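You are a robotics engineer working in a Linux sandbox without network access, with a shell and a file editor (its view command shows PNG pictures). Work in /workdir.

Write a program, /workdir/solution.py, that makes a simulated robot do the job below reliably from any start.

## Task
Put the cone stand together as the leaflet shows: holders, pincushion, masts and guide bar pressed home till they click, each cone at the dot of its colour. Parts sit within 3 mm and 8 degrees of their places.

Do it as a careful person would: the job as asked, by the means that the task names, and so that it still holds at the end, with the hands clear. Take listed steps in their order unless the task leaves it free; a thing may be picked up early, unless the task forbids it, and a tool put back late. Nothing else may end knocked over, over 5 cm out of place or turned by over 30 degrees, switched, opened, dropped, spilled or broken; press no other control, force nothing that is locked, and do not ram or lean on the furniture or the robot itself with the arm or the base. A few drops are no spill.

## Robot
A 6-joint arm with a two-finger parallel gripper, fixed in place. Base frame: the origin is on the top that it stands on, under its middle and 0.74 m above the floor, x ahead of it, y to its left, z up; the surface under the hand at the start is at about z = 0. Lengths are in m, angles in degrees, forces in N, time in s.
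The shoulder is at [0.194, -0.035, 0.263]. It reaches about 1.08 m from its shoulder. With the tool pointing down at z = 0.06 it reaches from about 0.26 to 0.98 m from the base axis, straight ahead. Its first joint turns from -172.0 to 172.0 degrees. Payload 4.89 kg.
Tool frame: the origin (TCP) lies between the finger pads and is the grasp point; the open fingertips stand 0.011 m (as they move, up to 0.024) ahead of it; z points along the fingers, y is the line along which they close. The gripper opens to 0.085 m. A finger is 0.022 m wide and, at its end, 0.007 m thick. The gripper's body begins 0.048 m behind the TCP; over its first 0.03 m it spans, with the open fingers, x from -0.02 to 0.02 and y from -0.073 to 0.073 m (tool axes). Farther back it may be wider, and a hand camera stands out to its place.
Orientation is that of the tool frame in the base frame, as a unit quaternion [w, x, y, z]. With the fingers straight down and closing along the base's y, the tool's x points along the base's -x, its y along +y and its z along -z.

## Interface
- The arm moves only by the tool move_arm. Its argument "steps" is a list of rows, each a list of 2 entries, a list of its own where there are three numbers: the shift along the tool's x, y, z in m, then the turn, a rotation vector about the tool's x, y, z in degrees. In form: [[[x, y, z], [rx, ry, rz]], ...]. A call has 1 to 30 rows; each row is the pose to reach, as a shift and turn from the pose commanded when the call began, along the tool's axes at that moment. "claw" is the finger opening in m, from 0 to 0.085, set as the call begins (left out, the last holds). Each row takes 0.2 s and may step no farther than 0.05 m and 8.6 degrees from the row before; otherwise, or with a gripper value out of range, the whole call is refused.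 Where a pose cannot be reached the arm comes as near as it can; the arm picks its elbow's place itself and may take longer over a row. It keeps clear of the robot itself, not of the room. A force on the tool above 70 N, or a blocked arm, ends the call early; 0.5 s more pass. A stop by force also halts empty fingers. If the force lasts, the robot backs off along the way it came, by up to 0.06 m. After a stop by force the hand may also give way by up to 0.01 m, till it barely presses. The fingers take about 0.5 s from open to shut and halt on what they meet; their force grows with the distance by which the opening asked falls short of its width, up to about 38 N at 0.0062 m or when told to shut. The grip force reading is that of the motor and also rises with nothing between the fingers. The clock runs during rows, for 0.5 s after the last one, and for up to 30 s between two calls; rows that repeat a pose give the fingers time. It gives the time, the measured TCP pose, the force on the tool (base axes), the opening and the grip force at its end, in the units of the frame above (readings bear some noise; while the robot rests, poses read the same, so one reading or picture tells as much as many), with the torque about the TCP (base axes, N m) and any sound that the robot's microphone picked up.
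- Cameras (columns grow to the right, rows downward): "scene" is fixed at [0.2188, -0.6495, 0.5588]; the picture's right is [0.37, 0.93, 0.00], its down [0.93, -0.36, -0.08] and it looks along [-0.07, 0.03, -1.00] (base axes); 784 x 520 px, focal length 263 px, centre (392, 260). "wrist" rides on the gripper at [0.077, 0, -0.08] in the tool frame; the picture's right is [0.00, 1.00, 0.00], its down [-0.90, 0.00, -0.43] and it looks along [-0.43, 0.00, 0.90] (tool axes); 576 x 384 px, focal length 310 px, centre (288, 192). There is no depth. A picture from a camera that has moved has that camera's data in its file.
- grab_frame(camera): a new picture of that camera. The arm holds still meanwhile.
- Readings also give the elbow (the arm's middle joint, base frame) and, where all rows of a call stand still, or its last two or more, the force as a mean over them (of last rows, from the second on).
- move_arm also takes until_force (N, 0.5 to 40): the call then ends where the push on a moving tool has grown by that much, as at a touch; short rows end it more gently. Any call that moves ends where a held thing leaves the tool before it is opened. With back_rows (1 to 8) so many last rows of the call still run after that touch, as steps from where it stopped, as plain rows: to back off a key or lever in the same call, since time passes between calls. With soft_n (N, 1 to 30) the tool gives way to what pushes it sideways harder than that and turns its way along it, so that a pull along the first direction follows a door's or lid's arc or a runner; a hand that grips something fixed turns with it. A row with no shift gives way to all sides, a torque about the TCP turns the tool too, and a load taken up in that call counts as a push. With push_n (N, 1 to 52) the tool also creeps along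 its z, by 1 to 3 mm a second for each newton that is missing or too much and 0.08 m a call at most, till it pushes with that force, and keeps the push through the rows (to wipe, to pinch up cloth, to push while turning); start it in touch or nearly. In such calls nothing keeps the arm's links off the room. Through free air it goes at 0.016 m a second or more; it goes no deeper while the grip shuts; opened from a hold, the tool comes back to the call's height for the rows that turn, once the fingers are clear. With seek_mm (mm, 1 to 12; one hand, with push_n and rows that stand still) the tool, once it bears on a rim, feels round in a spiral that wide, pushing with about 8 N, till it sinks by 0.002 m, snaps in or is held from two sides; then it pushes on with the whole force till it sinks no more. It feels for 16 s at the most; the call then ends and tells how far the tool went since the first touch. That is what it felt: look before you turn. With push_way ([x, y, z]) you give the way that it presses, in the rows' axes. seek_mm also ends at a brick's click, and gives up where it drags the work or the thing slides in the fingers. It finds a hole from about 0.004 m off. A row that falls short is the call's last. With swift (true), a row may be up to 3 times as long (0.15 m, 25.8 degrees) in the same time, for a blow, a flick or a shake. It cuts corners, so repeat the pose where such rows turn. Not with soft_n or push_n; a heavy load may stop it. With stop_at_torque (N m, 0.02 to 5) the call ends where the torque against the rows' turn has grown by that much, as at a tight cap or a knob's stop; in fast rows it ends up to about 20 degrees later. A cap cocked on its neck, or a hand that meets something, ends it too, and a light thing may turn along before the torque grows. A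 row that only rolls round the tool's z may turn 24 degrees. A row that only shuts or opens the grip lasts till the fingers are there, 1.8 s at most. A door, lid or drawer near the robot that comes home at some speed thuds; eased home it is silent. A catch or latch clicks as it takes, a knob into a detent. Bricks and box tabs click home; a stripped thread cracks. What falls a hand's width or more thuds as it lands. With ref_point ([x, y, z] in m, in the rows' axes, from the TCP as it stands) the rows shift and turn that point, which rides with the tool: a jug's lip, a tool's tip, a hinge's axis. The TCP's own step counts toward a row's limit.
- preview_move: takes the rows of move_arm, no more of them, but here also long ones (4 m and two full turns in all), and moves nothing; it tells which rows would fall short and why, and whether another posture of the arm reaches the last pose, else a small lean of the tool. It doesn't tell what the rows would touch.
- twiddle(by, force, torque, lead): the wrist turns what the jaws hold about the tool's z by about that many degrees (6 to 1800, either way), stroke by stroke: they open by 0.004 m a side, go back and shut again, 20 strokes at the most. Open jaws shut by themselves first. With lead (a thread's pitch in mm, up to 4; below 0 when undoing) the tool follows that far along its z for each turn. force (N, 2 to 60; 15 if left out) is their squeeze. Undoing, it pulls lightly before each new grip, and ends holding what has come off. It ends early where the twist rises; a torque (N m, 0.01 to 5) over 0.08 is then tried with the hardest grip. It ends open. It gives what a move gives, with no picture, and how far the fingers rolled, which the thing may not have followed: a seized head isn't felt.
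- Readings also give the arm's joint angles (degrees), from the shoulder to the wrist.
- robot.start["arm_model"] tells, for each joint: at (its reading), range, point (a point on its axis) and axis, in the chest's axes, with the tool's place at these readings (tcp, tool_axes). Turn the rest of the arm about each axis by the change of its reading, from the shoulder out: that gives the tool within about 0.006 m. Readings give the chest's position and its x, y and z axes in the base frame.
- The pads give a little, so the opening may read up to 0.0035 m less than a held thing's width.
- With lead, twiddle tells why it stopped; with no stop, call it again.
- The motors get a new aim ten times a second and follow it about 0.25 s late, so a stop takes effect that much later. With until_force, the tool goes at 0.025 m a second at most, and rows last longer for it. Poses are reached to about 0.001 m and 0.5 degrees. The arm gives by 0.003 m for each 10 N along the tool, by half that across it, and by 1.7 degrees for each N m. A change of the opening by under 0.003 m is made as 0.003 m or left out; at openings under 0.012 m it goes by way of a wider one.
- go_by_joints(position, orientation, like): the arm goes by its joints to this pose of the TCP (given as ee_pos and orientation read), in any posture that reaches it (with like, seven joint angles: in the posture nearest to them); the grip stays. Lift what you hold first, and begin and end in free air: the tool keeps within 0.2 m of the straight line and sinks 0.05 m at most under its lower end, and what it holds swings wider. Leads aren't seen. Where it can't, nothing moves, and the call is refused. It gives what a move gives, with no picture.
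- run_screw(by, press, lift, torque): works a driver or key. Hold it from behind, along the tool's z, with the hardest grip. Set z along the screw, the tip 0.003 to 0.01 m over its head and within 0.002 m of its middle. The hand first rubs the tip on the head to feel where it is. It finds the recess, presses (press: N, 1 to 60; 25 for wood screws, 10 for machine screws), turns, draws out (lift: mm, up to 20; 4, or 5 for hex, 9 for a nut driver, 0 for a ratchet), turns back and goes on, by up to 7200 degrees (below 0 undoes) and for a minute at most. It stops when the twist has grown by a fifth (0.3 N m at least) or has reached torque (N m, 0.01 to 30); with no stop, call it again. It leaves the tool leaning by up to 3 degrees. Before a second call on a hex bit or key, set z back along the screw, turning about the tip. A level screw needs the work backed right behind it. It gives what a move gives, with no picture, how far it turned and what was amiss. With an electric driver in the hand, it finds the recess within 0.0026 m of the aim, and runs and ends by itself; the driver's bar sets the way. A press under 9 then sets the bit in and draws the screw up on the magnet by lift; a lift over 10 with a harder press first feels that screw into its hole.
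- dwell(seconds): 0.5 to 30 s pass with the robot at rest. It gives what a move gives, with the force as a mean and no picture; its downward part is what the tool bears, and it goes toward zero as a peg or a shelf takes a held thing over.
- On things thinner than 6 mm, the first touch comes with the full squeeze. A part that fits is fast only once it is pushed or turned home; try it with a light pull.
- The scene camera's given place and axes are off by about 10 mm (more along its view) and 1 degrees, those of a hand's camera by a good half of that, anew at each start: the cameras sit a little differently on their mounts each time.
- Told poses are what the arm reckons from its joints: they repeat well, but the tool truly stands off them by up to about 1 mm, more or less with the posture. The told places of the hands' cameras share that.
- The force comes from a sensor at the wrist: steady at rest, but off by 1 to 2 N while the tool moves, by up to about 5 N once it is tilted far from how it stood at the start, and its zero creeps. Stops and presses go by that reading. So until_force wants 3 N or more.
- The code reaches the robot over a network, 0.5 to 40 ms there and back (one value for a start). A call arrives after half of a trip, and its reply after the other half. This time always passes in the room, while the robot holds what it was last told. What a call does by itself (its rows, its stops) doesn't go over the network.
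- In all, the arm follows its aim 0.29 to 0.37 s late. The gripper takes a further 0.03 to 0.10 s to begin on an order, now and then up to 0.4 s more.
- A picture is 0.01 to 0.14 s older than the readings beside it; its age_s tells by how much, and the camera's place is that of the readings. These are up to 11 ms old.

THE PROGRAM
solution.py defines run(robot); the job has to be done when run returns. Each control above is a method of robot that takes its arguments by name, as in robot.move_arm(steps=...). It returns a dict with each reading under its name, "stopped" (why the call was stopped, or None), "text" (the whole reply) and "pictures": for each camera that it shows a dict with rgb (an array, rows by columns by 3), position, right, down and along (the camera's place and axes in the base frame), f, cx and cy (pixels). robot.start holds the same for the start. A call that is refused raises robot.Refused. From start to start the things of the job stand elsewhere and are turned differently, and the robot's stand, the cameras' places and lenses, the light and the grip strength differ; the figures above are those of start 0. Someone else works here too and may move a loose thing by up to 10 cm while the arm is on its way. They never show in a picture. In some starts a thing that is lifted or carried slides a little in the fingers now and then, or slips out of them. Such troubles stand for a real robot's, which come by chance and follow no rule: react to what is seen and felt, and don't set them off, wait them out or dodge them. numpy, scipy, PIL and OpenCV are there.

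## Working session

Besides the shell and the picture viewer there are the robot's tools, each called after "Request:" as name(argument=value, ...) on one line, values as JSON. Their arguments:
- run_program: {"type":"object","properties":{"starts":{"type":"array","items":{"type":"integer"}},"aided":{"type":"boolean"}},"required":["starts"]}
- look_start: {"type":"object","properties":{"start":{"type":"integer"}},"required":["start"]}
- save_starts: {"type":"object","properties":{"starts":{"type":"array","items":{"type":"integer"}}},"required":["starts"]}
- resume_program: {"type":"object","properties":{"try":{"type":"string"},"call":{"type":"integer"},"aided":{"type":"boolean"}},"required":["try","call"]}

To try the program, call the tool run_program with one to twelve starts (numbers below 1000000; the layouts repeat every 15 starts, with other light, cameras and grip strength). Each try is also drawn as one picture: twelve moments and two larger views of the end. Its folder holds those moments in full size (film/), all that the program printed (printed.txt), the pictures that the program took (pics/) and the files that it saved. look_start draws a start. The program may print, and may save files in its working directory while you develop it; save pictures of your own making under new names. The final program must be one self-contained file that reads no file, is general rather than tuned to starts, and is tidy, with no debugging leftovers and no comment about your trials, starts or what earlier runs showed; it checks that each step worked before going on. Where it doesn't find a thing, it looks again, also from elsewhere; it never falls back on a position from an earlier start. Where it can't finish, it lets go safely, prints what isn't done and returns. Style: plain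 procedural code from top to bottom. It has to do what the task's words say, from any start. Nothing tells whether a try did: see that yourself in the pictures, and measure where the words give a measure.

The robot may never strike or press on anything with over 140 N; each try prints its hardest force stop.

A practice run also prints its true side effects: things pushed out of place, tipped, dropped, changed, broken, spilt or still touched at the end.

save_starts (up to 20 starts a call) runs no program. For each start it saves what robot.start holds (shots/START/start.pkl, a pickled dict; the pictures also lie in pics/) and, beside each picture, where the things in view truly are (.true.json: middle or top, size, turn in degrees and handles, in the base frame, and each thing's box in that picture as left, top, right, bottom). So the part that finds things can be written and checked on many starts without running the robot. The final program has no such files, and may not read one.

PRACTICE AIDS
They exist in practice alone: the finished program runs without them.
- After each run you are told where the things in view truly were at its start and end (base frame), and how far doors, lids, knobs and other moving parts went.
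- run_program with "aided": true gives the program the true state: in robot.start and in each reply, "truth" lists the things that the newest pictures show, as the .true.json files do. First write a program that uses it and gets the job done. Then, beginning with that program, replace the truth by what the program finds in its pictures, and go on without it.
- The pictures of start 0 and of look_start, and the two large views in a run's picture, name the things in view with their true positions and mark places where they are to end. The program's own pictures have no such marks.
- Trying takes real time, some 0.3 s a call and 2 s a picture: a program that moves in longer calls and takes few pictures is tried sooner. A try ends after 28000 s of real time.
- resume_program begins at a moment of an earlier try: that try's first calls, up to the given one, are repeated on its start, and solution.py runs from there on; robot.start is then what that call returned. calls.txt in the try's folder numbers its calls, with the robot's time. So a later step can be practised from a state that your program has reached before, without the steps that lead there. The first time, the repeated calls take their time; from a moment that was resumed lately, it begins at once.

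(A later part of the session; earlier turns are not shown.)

```bash
cd /workdir/dev && ls && cat build.sh lg.sh && cat m1*.py m2*.py m3*.py
```

```text
ba.py
build.sh
crops.py
d6.py
dbg.py
e1.py
e2.py
e3.py
e4.py
e5.py
e6.py
label.py
ld.py
lg.sh
lib0.py
m1_geom.py
m2_shapes.py
m3_arm.py
m4_vision.py
m5_look.py
m6_plan.py
m7_handle.py
m8_job.py
meas.py
mkres.py
mont.py
old13
old17
old_m2.py
old_m3.py
p1.py
p2.py
p3.py
p4.py
p5.py
q1.py
q2.py
sc.py
sc2.py
sfm.py
t0.py
t1.py
t10.py
t2.py
t3.py
t4.py
t5.py
t6.py
t7.py
t8.py
t9.py
v1.py
vt.py
vz.py
x1.py
x2.py
#!/bin/bash
cd /workdir/dev
cat m[1-8]_*.py > /workdir/final.py
if [ "$1" = final ]; then cp /workdir/final.py /workdir/solution.py; else cat /workdir/final.py dbg.py $1 > /workdir/solution.py; fi
python3 -m py_compile /workdir/solution.py && wc -l /workdir/solution.py
#!/bin/bash
# lg.sh run from to
sed -E "s/np.int64//; s/, 'push_way': [^}]*//; s/ +/ /g" /workdir/runs/$1/log.txt | grep -v "^ [0-9]* [0-9]* \. {'claw': 0.0[0-9]*} [^a-z]*F [^a-z]*w [0-9.]*$" | awk -v a=${2:-0} -v b=${3:-99999} '$1+0>=a && $1+0<=b' | cut -c1-${4:-190}
"""Put the cone stand together: holders, pincushion, cones, masts and guide bar."""
import contextlib
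import functools
import itertools
import re

import cv2
import numpy as np
from scipy.spatial import ConvexHull
from scipy.spatial.transform import Rotation

UP = np.array([0., 0., 1.])
DOWN = np.diag([-1., 1., -1.])      # tool axes with the fingers straight down
S = {}                              # what is known of the robot and of the table


class Trouble(Exception):
    """A step did not work out; the caller may look again and try anew."""


# ---------------------------------------------------------------- small geometry

def unit(v):
    v = np.asarray(v, float)
    return v / np.maximum(np.linalg.norm(v, axis=-1, keepdims=True), 1e-12)


def turn(axis, degrees):
    """Rotation matrices about the x, y or z axis, for one angle or an array of them."""
    a = np.radians(np.asarray(degrees, float))
    i, j, k = {'x': (0, 1, 2), 'y': (1, 2, 0), 'z': (2, 0, 1)}[axis]
    R = np.zeros(a.shape + (3, 3))
    R[..., i, i] = 1
    R[..., j, j] = R[..., k, k] = np.cos(a)
    R[..., k, j] = np.sin(a)
    R[..., j, k] = -np.sin(a)
    return R


def from_rotvec(v):
    return cv2.Rodrigues(np.asarray(v, float))[0]


def to_rotvec(R):
    return Rotation.from_matrix(R).as_rotvec()


def swing(a, b):
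    """The shortest rotation that takes direction a to direction b."""
    axis = np.cross(a, b)
    if np.linalg.norm(axis) < 1e-9:
        axis = np.cross(a, [0.6, 0.8, 0.01]) * 1e-12
    return from_rotvec(axis / np.linalg.norm(axis) * np.arctan2(np.linalg.norm(axis), np.dot(a, b)))


def angle(a, b):
    return np.degrees(np.arccos(np.clip(np.dot(unit(a), unit(b)), -1, 1)))


def heading(v):
    return np.degrees(np.arctan2(v[1], v[0]))


def pose(p, R=np.eye(3)):
    """4 x 4 poses from places and rotation matrices (single ones or stacks)."""
    p, R = np.asarray(p, float), np.asarray(R, float)
    T = np.zeros(np.broadcast_shapes(p.shape[:-1], R.shape[:-2]) + (4, 4))
    T[..., :3, :3], T[..., :3, 3], T[..., 3, 3] = R, p, 1
    return T


def inverse(T):
    return np.linalg.inv(T)


def apply(T, points):
    return np.asarray(points, float) @ T[:3, :3].T + T[:3, 3]


def shifted(T, offset):
    return pose(T[..., :3, 3] + offset, T[..., :3, :3])


def nudged(T, change):
    """T after a shift and a turn (six numbers) along its own axes."""
    return T @ pose(change[:3], from_rotvec(change[3:]))


# ---------------------------------------------------------------- the things' shapes
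# A shape is a list of convex solids in the thing's own frame, whose origin is the middle of the face that it seats on:
# ('box', middle, size, colour) or ('round', (x, y), [(radius, height), ...], colour). Flat ones are marks and holes.

PLATE_TOP, PIN_TOP = 0.022, 0.084
PIN_X, PIN_Y, DOT_Y = (-0.1035, -0.0345, 0.0345, 0.1035), -0.022, -0.06
SLOT_SEAT, ROUND_SEAT = (0, 0.048, 0.038), (0.1, 0.044, 0.032)
CONE_COLOURS = ('red', 'yellow', 'green', 'blue')
TENON = ('box', (0, 0, -0.0065), (0.011, 0.005, 0.013), 'tenon')
SHAPES = {
    'holder': [('round', (0, 0), [(0.0171, 0), (0.0116, 0.044)], 'grey'),
               ('round', (0, 0), [(0.0025, 0.044)], 'dark')],
    'cone': [('round', (0, 0), [(0.026, 0.007), (0.0175, 0.0885)], 'thread'),
             ('round', (0, 0), [(0.0217, 0), (0.021, 0.007)], 'pale'),
             ('round', (0, 0), [(0.0124, 0.0885), (0.0114, 0.098)], 'pale'),
             ('round', (0, 0), [(0.0088, 0.098)], 'dark')],
    'pincushion': [('round', (0, 0), [(0.0176, 0.012), (0.0185, 0.016), (0.0174, 0.021), (0.0145, 0.026), (0.008, 0.0298), (0.002, 0.031)], 'pink'),
                   ('round', (0, 0), [(0.019, 0), (0.019, 0.012)], 'brown'),
                   ('round', (0, 0), [(0.0047, -0.01), (0.0057, -0.008), (0.0057, 0)], 'brown')],
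    'lower mast': [('box', (0, 0, 0.0425), (0.024, 0.018, 0.085), 'dark green'), TENON,
                   ('box', (0, 0, 0.085), (0.012, 0.0063, 0), 'dark')],
    'upper mast': [('box', (0, 0, 0.035), (0.021, 0.015, 0.07), 'pale'), TENON,
                   ('box', (0, 0, 0.07), (0.012, 0.0063, 0), 'dark')],
    'guide bar': [('box', (0, 0, 0.011), (0.027, 0.0175, 0.022), 'black'), TENON,
                  ('box', (0, 0, 0.0148), (0.2, 0.014, 0.0055), 'black')]
    + [('round', (x, 0), [(0.0046, 0.0185)], 'bright') for x in (-0.09, -0.035, 0.035, 0.09)],
    'base': [('box', (0, 0, 0.013), (0.29, 0.145, 0.018), 'white'),
             ('box', (0, 0, 0.002), (0.25, 0.1, 0.004), None),
             ('box', (0, 0.048, 0.03), (0.028, 0.022, 0.016), None),
             ('round', ROUND_SEAT[:2], [(0.0155, PLATE_TOP), (0.0155, ROUND_SEAT[2])], None)]
    + [('round', (x, PIN_Y), [(0.002, PLATE_TOP), (0.002, PIN_TOP)], None) for x in PIN_X]
    + [('round', (x, DOT_Y), [(0.006, PLATE_TOP)], 'dark') for x in PIN_X]
    + [('box', SLOT_SEAT, (0.012, 0.0063, 0), 'dark'), ('round', ROUND_SEAT[:2], [(0.0064, ROUND_SEAT[2])], 'dark')],
    'cone board': [('box', (0, 0, 0.0045), (0.21, 0.27, 0.009), 'wood')],
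    'mast board': [('box', (0, 0, 0.0095), (0.21, 0.27, 0.019), 'wood')],
    'leaflet': [('box', (0, 0, 0), (0.42, 0.297, 0.002), 'pale')],
    'robot stand': [('box', (0.015, -0.04, 0.085), (0.275, 0.345, 0.032), None),
                    ('round', (0, 0), [(0.11, 0), (0.11, 0.08)], None),
                    ('round', (0.06, 0), [(0.07, 0.1), (0.07, 0.33)], None),
                    ('round', (-0.085, -0.17), [(0.038, 0.1), (0.038, 1.0)], None)],
}
MARKS = ('dark', 'bright')
PARTS = ('holder', 'pincushion', 'cone', 'lower mast', 'upper mast', 'guide bar')
# How each shape may rest, as (tilt about its x axis, tilt about its y axis).
RESTS = {'holder': [(0, 0), (0, 84), (0, 98), (0, 112), (0, 180)], 'cone': [(0, 0), (0, 96)],
         'pincushion': [(0, 0), (0, 37), (0, 90), (0, 120), (0, 155)],
         'lower mast': [(0, 0), (90, 0), (0, 90)], 'upper mast': [(0, 0), (90, 0), (0, 90)],
         'guide bar': [(0, 0), (45, 0), (90, 0), (180, 0)],
         'base': [(0, 0)], 'cone board': [(0, 0)], 'mast board': [(0, 0)], 'leaflet': [(63, 0)]}
# The tilts at which a part may be let go on the bare mat; a holder that leans a little rights itself.
STEADY = {'holder': [(0, 0), (0, 14), (0, 98)], 'cone': [(0, 0), (0, 96)], 'pincushion': [(0, 37), (0, 120)],
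          'lower mast': [(90, 0), (0, 90)], 'upper mast': [(90, 0), (0, 90)], 'guide bar': [(90, 0), (180, 0)]}
# How far above its seat a part first meets its pin or hole, and how far above it the part may stick unless it is pressed.
ENTRY = {'holder': PIN_TOP - PLATE_TOP, 'cone': PIN_TOP - PLATE_TOP, 'pincushion': 0.01, 'lower mast': 0.013, 'upper mast': 0.013, 'guide bar': 0.013}
STICKS = {'holder': 0.033, 'cone': 0.003, 'pincushion': 0.005, 'lower mast': 0.005, 'upper mast': 0.005, 'guide bar': 0.005}


def corners(solid):
    """Points whose convex hull is the solid."""
    form, at, size, _ = solid
    if form == 'box':
        return np.array(list(itertools.product((-0.5, 0.5), repeat=3))) * size + at
    around = turn('z', np.arange(0, 360, 10))[:, :, 0]
    return np.vstack([around * radius + [at[0], at[1], height] for radius, height in size])


@functools.cache
def hulls(shape):
    """Each solid's corners, bounding planes (none for a mark) and colour."""
    return [(corners(solid), None if solid[3] in MARKS else np.unique(ConvexHull(corners(solid)).equations.round(7), axis=0), solid[3])
            for solid in SHAPES[shape]]


@functools.cache
def bounds(shape):
    """All corners of a shape, their middle and the radius of the ball that holds them."""
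    points = np.vstack([hull[0] for hull in hulls(shape)])
    centre = (points.min(0) + points.max(0)) / 2
    return points, centre, np.linalg.norm(points - centre, axis=1).max()


def middle(thing):
    return apply(thing['T'], bounds(thing['shape'])[1])


def is_round(shape):
    return SHAPES[shape][0][0] == 'round'


def resting(shape, R):
    """The pose in which the shape, turned by R, touches the table with its middle over the origin."""
    points, centre, _ = bounds(shape)
    return pose([*-(R @ centre)[:2], -(points @ R[2]).min()], R)


def solid_distance(solid, local):
    form, at, size, _ = solid
    if form == 'box':
        over = np.abs(local - at) - np.array(size) / 2
    else:
        radius, height = np.array(size).T
        side = np.hypot(local[..., 0] - at[0], local[..., 1] - at[1]) - np.interp(local[..., 2], height, radius)
        over = np.stack([side, np.maximum(height[0] - local[..., 2], local[..., 2] - height[-1])], -1)
    return np.linalg.norm(np.maximum(over, 0), axis=-1) + np.minimum(over.max(-1), 0)


def distance_to(thing, points):
    """Distance from points to a thing; below zero inside it."""
    local = (points - thing['T'][:3, 3]) @ thing['T'][:3, :3]
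    return np.min([solid_distance(solid, local) for solid in SHAPES[thing['shape']] if solid[3] not in MARKS], 0)


@functools.cache
def skin(shape, spacing=0.012):
    """Points spread over a shape's surface."""
    points = []
    for form, at, size, _ in SHAPES[shape]:
        if form == 'box':
            axes = [np.linspace(-0.5, 0.5, int(s / spacing) + 2) for s in size]
            grid = np.stack(np.meshgrid(*axes), -1).reshape(-1, 3)
            points.append(grid[np.abs(grid).max(1) > 0.499] * size + at)
        else:
            radius, height = np.array(size).T
            around = turn('z', np.arange(0, 360, 30))[:, :, 0]
            for h in np.linspace(height[0], height[-1], int(np.ptp(height) / spacing) + 2):
                points.append(around * np.interp(h, height, radius) + [at[0], at[1], h])
    return np.vstack(points)


def named(name):
    return next(thing for thing in S['things'] if thing['name'] == name)


def others(*skip):
    """The things whose places are known, but for these."""
    return [thing for thing in S['things'] if thing['T'] is not None and not any(thing is one for one in skip)]


def free_seats(part):
    """Where a part may go, in the base's frame."""
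    shape = part['shape']
    if shape == 'holder':
        taken = [thing['seat'][0, 3] for thing in S['things'] if thing['shape'] == 'holder' and 'seat' in thing and thing is not part]
        return np.array([(x, PIN_Y, PLATE_TOP) for x in PIN_X if x not in taken])
    if shape == 'cone':
        return np.array([(PIN_X[S['dots'].index(part['colour'])], PIN_Y, PLATE_TOP)])
    return np.array([ROUND_SEAT if shape == 'pincushion' else SLOT_SEAT + UP * {'lower mast': 0, 'upper mast': 0.085, 'guide bar': 0.155}[shape]])


def seat_under(part):
    """The seat in which a part stands, home or not, as a pose in the base's frame; None if it stands in none."""
    if part['shape'] not in PARTS:
        return None
    local = inverse(named('base')['T']) @ part['T']
    askew = angle(local[:3, 2], UP) > 6 or not is_round(part['shape']) and abs(local[0, 0]) < 0.99
    for place in free_seats(part):
        off = local[:3, 3] - place
        if not askew and np.linalg.norm(off[:2]) < 0.0035 and -0.003 < off[2] < STICKS[part['shape']]:
            return pose(place)
    return None


def seats_below(part):
    """Poses in which a part would stand in a seat close to where it was last seen."""
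    poses = named('base')['T'] @ pose(free_seats(part))
    return [shifted(T, lift * UP) for T in poses for lift in np.arange(0, STICKS[part['shape']], 0.009)
            if 'seen' in part and np.linalg.norm((T[:3, 3] - part['seen'])[:2]) < 0.04]


def inside_table(points):
    """How far points lie inside the table's edge."""
    return -(points[..., :2] @ S['table'][:, :2].T + S['table'][:, 2]).max(-1)


# ---------------------------------------------------------------- the arm and the room it needs

SHOULDER = np.array([0.06, 0, 0.263])
UPPER_ARM, FOREARM, SIDE_STEP, WRIST_LINK, HAND_LENGTH = 0.425, 0.392, 0.134, 0.1, 0.242
JOINT_RANGE = np.array([[-165, 165], [-90, 108], [12, 157], [-60, 268], [14, 166], [-170, 170]])
OPEN, EMPTY = 0.085, 0.0015     # finger openings
OWN_ROOM = 0.25                 # the free radius around the first joint's axis
OVERHANG = 0.06                 # how far the arm freely reaches past the table's edge; what stands beyond is unknown
# What is asked of a way, the most first: the gap to known things, a height above anything loose, and the leeway past the overhang.
DEMANDS = ((0.025, 0.125, 0.004), (0.012, 0.115, 0.01), (0.005, 0.115, 0.02), (0.005, -1, 0.02), (0.005, -1, 0.1))


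def joints(T):
    """Joint angles for tool poses, in the posture that the arm starts in; NaN where out of reach."""
    w = T[..., :3, 3] - HAND_LENGTH * T[..., :3, 2] - SHOULDER
    with np.errstate(invalid='ignore'):
        out = np.sqrt(w[..., 0] ** 2 + w[..., 1] ** 2 - SIDE_STEP ** 2)
        pan = np.arctan2(w[..., 1], w[..., 0]) - np.arctan2(SIDE_STEP, out)
        M = turn('z', -np.degrees(pan)) @ T[..., :3, :3] @ DOWN
        pitch = np.arctan2(M[..., 0, 2], M[..., 2, 2])
        x, z = out - WRIST_LINK * np.cos(pitch), w[..., 2] + WRIST_LINK * np.sin(pitch)
        elbow = np.arccos((x * x + z * z - UPPER_ARM ** 2 - FOREARM ** 2) / (2 * UPPER_ARM * FOREARM))
        lift = np.arctan2(x, z) - np.arctan2(FOREARM * np.sin(elbow), UPPER_ARM + FOREARM * np.cos(elbow))
        return np.degrees(np.stack([pan, lift, elbow, lift + elbow - pitch, np.arccos(np.clip(-M[..., 1, 2], -1, 1)),
                                    -np.arctan2(M[..., 1, 0], M[..., 1, 1])], -1))


def tool_axes(q):
    pitch = q[..., 1] + q[..., 2] - q[..., 3]
    return turn('z', q[..., 0]) @ turn('y', pitch) @ turn('x', 90 - q[..., 4]) @ turn('z', -q[..., 5]) @ DOWN


def in_reach(T, spare=0):
    q = joints(T)
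    return ((q > JOINT_RANGE[:, 0] + spare) & (q < JOINT_RANGE[:, 1] - spare * np.array([1, 1, 0.1, 1, 1, 1]))).all(-1)


def effort(T):
    """How far the joints have to turn to get to these poses, in full turns."""
    return np.nan_to_num(np.abs(joints(T) - joints(S['at'])).sum(-1) / 360, nan=1)


def fingertip(opening):
    """How far the fingertips stand ahead of the TCP at this opening."""
    return np.sqrt(0.0571 ** 2 - (opening / 2 - 0.005) ** 2) - 0.0327


def hand_balls(opening):
    """Balls (x, y, z, radius) in the tool frame that fill the fingers, the gripper, its camera and the wrist."""
    tip, y = fingertip(opening), opening / 2
    half = [(x, y + 0.0035, tip - 0.0035 - back, 0.0035) for x in (-0.0075, 0, 0.0075) for back in np.linspace(0, 0.03, 6)]
    half += [(x, y + out, tip, 0) for x in (-0.011, 0.011) for out in (0, 0.007)]
    half += [(x, y + 0.004 + r, tip - back, r) for x in (-0.005, 0.005) for back, r in ((0.014, 0.005), (0.024, 0.007), (0.036, 0.009))]
    crank = 0.68 - 9.4 * opening
    joint, knuckle = np.array([y + 0.024, tip - 0.05]), [0.0306 + 0.0317 * np.cos(crank), 0.0317 * np.sin(crank) - 0.0835]
    half += [(x, *(joint + (knuckle - joint) * share), 0.01) for x in (-0.004, 0.004) for share in np.linspace(0, 1, 5)]
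    half += [(x, y + 0.008, tip - 0.047, 0.008) for x in (-0.012, 0.012)] + [(0, side, -0.068, 0.021) for side in (0.01, 0.03)]
    balls = half + [(x, -y, z, r) for x, y, z, r in half]
    balls += [(0, 0, z, 0.042) for z in (-0.112, -0.14, -0.17, -0.2, -0.23, -0.26)]
    lens = S['mount'][:3, 3]
    balls += [(lens[0] + 0.006, 0, lens[2] - 0.015, 0.027), (0.055, 0, -0.11, 0.015), (-0.04, 0, -0.108, 0.029)]
    return np.array(balls)


def placed_points(T, points):
    return points @ T[:, :3, :3].transpose(0, 2, 1) + T[:, None, :3, 3]


def distance_to_rod(points, start, end):
    along = (end - start)[..., None, :]
    offset = points - start[..., None, :]
    share = ((offset * along).sum(-1) / (along ** 2).sum(-1)).clip(0, 1)
    return np.linalg.norm(offset - share[..., None] * along, axis=-1)


def body(T, opening, load=None):
    """Balls that fill the hand, a load (points in the tool frame) and the arm at each pose, and the hand's gap to the robot itself."""
    q = joints(T)
    plane = turn('z', q[:, 0])
    side, upper = plane[:, :, 1], (plane @ turn('y', q[:, 1]))[:, :, 2]
    link = (plane @ turn('y', q[:, 1] + q[:, 2] - q[:, 3]))[:, :, 0]

    balls = hand_balls(opening) if load is None else np.vstack([hand_balls(opening), np.c_[load, np.zeros(len(load))]])
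    hand, radii = placed_points(T, balls[:, :3]), balls[:, 3]
    root = SHOULDER + 0.138 * side
    own_gap = np.min([(distance_to_rod(hand, start, end) - radii).min(1) - thickness for start, end, thickness in (
        (root - 0.1 * side, root + 0.02 * side, 0.097), (root, root + 0.4 * upper, 0.078), (SHOULDER - 0.1 * UP, SHOULDER + 0.02 * UP, 0.088))], 0)

    second = T[:, :3, 3] - HAND_LENGTH * T[:, :3, 2] - WRIST_LINK * link
    first, elbow = second - 0.127 * side, SHOULDER + UPPER_ARM * upper + 0.007 * side
    arm = [second + link * s for s in (-0.02, 0.02, 0.06)] + [first + side * s for s in (-0.02, 0.02, 0.06, 0.095)]
    arm += [first + (elbow - first) * s for s in np.linspace(0.1, 1, 10)] + [root + upper * s for s in np.linspace(0.15, 0.42, 6)]
    housing = [elbow, root + UPPER_ARM * upper]
    return np.concatenate([hand, np.stack(arm + housing, 1)], 1), np.r_[radii, np.full(len(arm), 0.049), 0.062, 0.077], own_gap


def excess(T, opening):
    """By how much hand and arm reach farther past the table's edge than they freely may."""
    middles, radii, _ = body(T.reshape(-1, 4, 4), opening)
    outside = np.minimum(-inside_table(middles) - S['overhang'], np.linalg.norm(middles[..., :2] - SHOULDER[:2], axis=-1) - OWN_ROOM)
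    return np.nan_to_num((outside + radii).max(1).clip(0), nan=0.3)


def clearance(T, opening, skip=(), load=None):
    """The least gap that hand, arm and load keep at each pose; -1 where the arm cannot go.

    The fingers' gaps to the table and the boards count double, since those are well known."""
    T = T.reshape(-1, 4, 4)
    result = np.full(len(T), -1.)
    good = in_reach(T)
    for stopped in S['stops']:
        good &= np.abs(joints(T) - stopped)[:, :5].max(1) > 4
    middles, radii, own_gap = body(T[good], opening, load)
    double = np.broadcast_to(1 + (radii < 0.012), middles.shape[:2])
    gaps = double * (middles[..., 2] - radii)
    for thing in others(*skip):
        near = np.linalg.norm(middles - middle(thing), axis=-1) - radii < bounds(thing['shape'])[2] + 0.05
        weight = double[near] if 'board' in thing['shape'] else 1
        gaps[near] = np.minimum(gaps[near], weight * (distance_to(thing, middles[near]) - np.broadcast_to(radii, near.shape)[near]))
    result[good] = np.where(own_gap > 0, gaps.min(1), -1)
    return result


def roomy(T, gap):
    """Which poses leave the arm this gap, and leeway in its joints. Where few keep over the table, the next best count too."""
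    good = in_reach(T, 6)
    good[good] = clearance(T[good], S['width'], [S['held']], load_points()) > gap
    beyond = excess(T[good], S['width'])
    good[good] = beyond <= min(np.sort(beyond)[:8].max(initial=0), 0.1)
    return good


# ---------------------------------------------------------------- moving

def note(reply):
    """Keep a reply's readings, and the sounds of parts that snap home or pop out."""
    w, x, y, z = reply['orientation']
    S['at'] = pose(reply['ee_pos'], Rotation.from_quat([x, y, z, w]).as_matrix())
    S['width'] = reply['grip_width']
    heard = ' '.join(re.findall('heard: (.*)', reply.get('text', '')))
    S['sounds'] += re.findall('snap|pop', heard.replace('click', 'snap'))
    return reply


def send(way, **options):
    """Go through these poses, a row for each. Gives why the robot stopped early, if it did."""
    rows = [[T[:3, 3].tolist(), np.degrees(to_rotvec(T[:3, :3])).tolist()] for T in inverse(S['at']) @ np.array(way)]
    try:
        reply = note(S['robot'].move_arm(steps=rows, **options))
    except S['robot'].Refused as refusal:
        raise Trouble(f'a move was refused: {refusal}')
    held = S['held']
    if held and S['width'] < max(EMPTY, 0.7 * held['width']):
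        held.update(width=S['width'], turned=True)
        raise Trouble(f"the {held['name']} slipped {'out of' if S['width'] < EMPTY else 'round in'} the fingers")
    return reply['stopped'] or ('out of reach' if 'out of reach' in reply['text'] else None)


def stay(rows=3, **options):
    return send([S['at']] * rows, **options)


def line(start, end, shares):
    """Poses at these shares of the way from start to end: the TCP goes straight and the wrist's joints turn evenly."""
    q0, q1 = joints(start), joints(end)
    shares = np.asarray(shares)[:, None]
    turning = to_rotvec(start[:3, :3].T @ end[:3, :3])
    if np.isfinite([q0, q1]).all() and (np.linalg.norm(turning) > 0.2 or abs(q1[5] - q0[5]) > 90):
        axes = tool_axes(q0 + (q1 - q0) * shares)
    else:
        axes = start[:3, :3] @ Rotation.from_rotvec(turning * shares).as_matrix()
    return pose(start[:3, 3] + (end[:3, 3] - start[:3, 3]) * shares, axes)


def full_rows(start, end):
    """How many rows at full speed the way from start to end takes."""
    axes = line(start, end, np.linspace(0, 1, 21))[:, :3, :3]
    fastest = np.degrees(np.linalg.norm(to_rotvec(axes[:-1].transpose(0, 2, 1) @ axes[1:]), axis=1)).max()
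    return max(np.linalg.norm(end[:3, 3] - start[:3, 3]) / 0.04, fastest * 20 / 8)


def back_off(way, why):
    """After a stop on a way: go back along it a little, and shun that posture from now on."""
    S['stops'].append(joints(S['at']))
    if 'blocked' in why:
        S['overhang'] = max(S['overhang'] - 0.015, 0.02)
    apart = np.array([full_rows(S['at'], T) for T in way])
    earlier = [T for T, rows in zip(way[:apart.argmin()], apart) if rows > 1.2] or way[:1]
    send(line(S['at'], earlier[-1], np.linspace(0, 1, 13)[1:]))


def glide(*corners):
    """Go from corner to corner, starting and stopping softly at each."""
    calls, start = [[]], S['at']
    for corner in corners:
        pieces = int(full_rows(start, corner) / 18) + 1
        for end in line(start, corner, np.arange(1, pieces + 1) / pieces):
            span = full_rows(start, end)
            rows = min(int(max(1.57 * span, 4.6 * np.sqrt(span))) + 1, 30)
            if len(calls[-1]) + rows > 30:
                calls.append([])
            calls[-1] += list(line(start, end, (1 - np.cos(np.pi * np.arange(1, rows + 1) / rows)) / 2))
            start = end
    for way in calls:
        start, why = S['at'], send(way)
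        if why:
            back_off([start] + way, why)
            raise Trouble(f'the arm was stopped: {why}')


def feel(end, force, slack, step=0.005):
    """Go slowly and straight toward a pose, till a touch. Tells whether the tool got within the slack of it.

    The force reading wavers while the tool moves, so a touch that comes too early is tried again a little harder."""
    for harder in (0, 2):
        rows = int(np.linalg.norm(end[:3, 3] - S['at'][:3, 3]) / step) + 1
        send(line(S['at'], end, np.linspace(0, 1, min(rows, 30) + 1)[1:]), until_force=force + harder)
        if np.linalg.norm(end[:3, 3] - S['at'][:3, 3]) < slack:
            return True
    return False


def backed(T, distance):
    """Tool poses drawn back along the fingers."""
    return shifted(T, -distance * T[..., :3, 2])


def load_points():
    held = S['held']
    return apply(held['grip'], skin(held['shape'])) if held else None


def routes(start, end):
    """Ways from start to end as lists of corners, the shortest first."""
    yield [end]
    mid = (start[:3, 3] + end[:3, 3]) / 2 - SHOULDER
    outward = unit(mid * [1, 1, 0])
    # close to the robot's stand, the way begins or ends with a step away from it
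    away = [0.06 * turn('z', a)[:, 0] + rise * UP for rise in (0.04, 0) for a in (0, -90, 90)]
    steps = [[T] + [shifted(T, step) for step in away if np.linalg.norm(T[:2, 3]) < 0.35] for T in (start, end)]
    for first, last in itertools.product(*steps):
        for height in (0.16, 0.2, 0.25, 0.31, 0.38):
            a, b = (shifted(T, UP * max(height - T[2, 3], 0)) for T in (first, last))
            ways = [[a, b]]
            for reach in (0.55, 0.42, 0.68):
                via = pose(SHOULDER * [1, 1, 0] + outward * reach + UP * height, line(start, end, [0.5])[0, :3, :3])
                # near the robot or the edge of its reach there is no room to turn: get away first, and turn in the open
                turned = [pose(via[:3, 3], T[:3, :3]) for T in (start, end)]
                ways += [[via], [a, via, b], [a, via], [via, b], [a, *turned, b], turned, [backed(first, 0.06), *turned, backed(last, 0.06)]]
            yield from ([first, *way, last, end] for way in ways)


def grade(start, end, ends, end_gaps, end_excess):
    """The first of the demands that a leg of a way meets. Close to the way's ends, no more is asked than holds there."""
    if not in_reach(end):
        return len(DEMANDS)
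    fine, load = line(start, end, np.linspace(0, 1, int(2.5 * full_rows(start, end)) + 2)[1:]), load_points()
    offsets = fine[:, None, :3, 3] - ends[:, :3, 3]
    away, aside = np.linalg.norm(offsets, axis=2), np.linalg.norm(offsets[..., :2], axis=2)
    heights = placed_points(fine, np.array([[0, 0, 0.025]]) if load is None else load)[..., 2].min(1)
    gaps = clearance(fine, S['width'], [S['held']], load)
    getting_free = (gaps == -1) & (end_gaps[0] == -1) & (away[:, 0] < 0.05)
    enough = (np.maximum(end_gaps, -0.1) - 0.002 + away / 6).min(1)
    beyond = excess(fine, S['width']) - (end_excess - aside / 4).max(1).clip(0)
    for k, (gap, height, leeway) in enumerate(DEMANDS):
        if ((gaps >= np.minimum(gap, enough)) & ((heights > height) | (aside.min(1) < 0.05)) & (beyond < leeway) | getting_free).all():
            return k
    return len(DEMANDS)


def free_way(end):
    """The corners of a way to a pose through free air; None if there is none."""
    ends, grades = np.array([S['at'], end]), {}
    end_gaps, end_excess = clearance(ends, S['width'], [S['held']], load_points()), excess(ends, S['width'])
    for demand in range(len(DEMANDS) * int(end_gaps[1] > -1)):
        for corners in routes(*ends):
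            legs = [(a, b) for a, b in zip([ends[0]] + corners, corners) if np.abs(a - b).max() > 1e-6] or [ends]
            for a, b in legs:
                key = a.tobytes() + b.tobytes()
                if key not in grades:
                    grades[key] = grade(a, b, ends, end_gaps, end_excess)
                if grades[key] > demand:
                    break
            else:
                return [b for _, b in legs]
    return None


def visit(end):
    """Go to a pose if there is a free way to it."""
    way = free_way(end)
    if way:
        glide(*way)
    return bool(way)


def travel(end):
    if not visit(end):
        raise Trouble('there is no free way')
```

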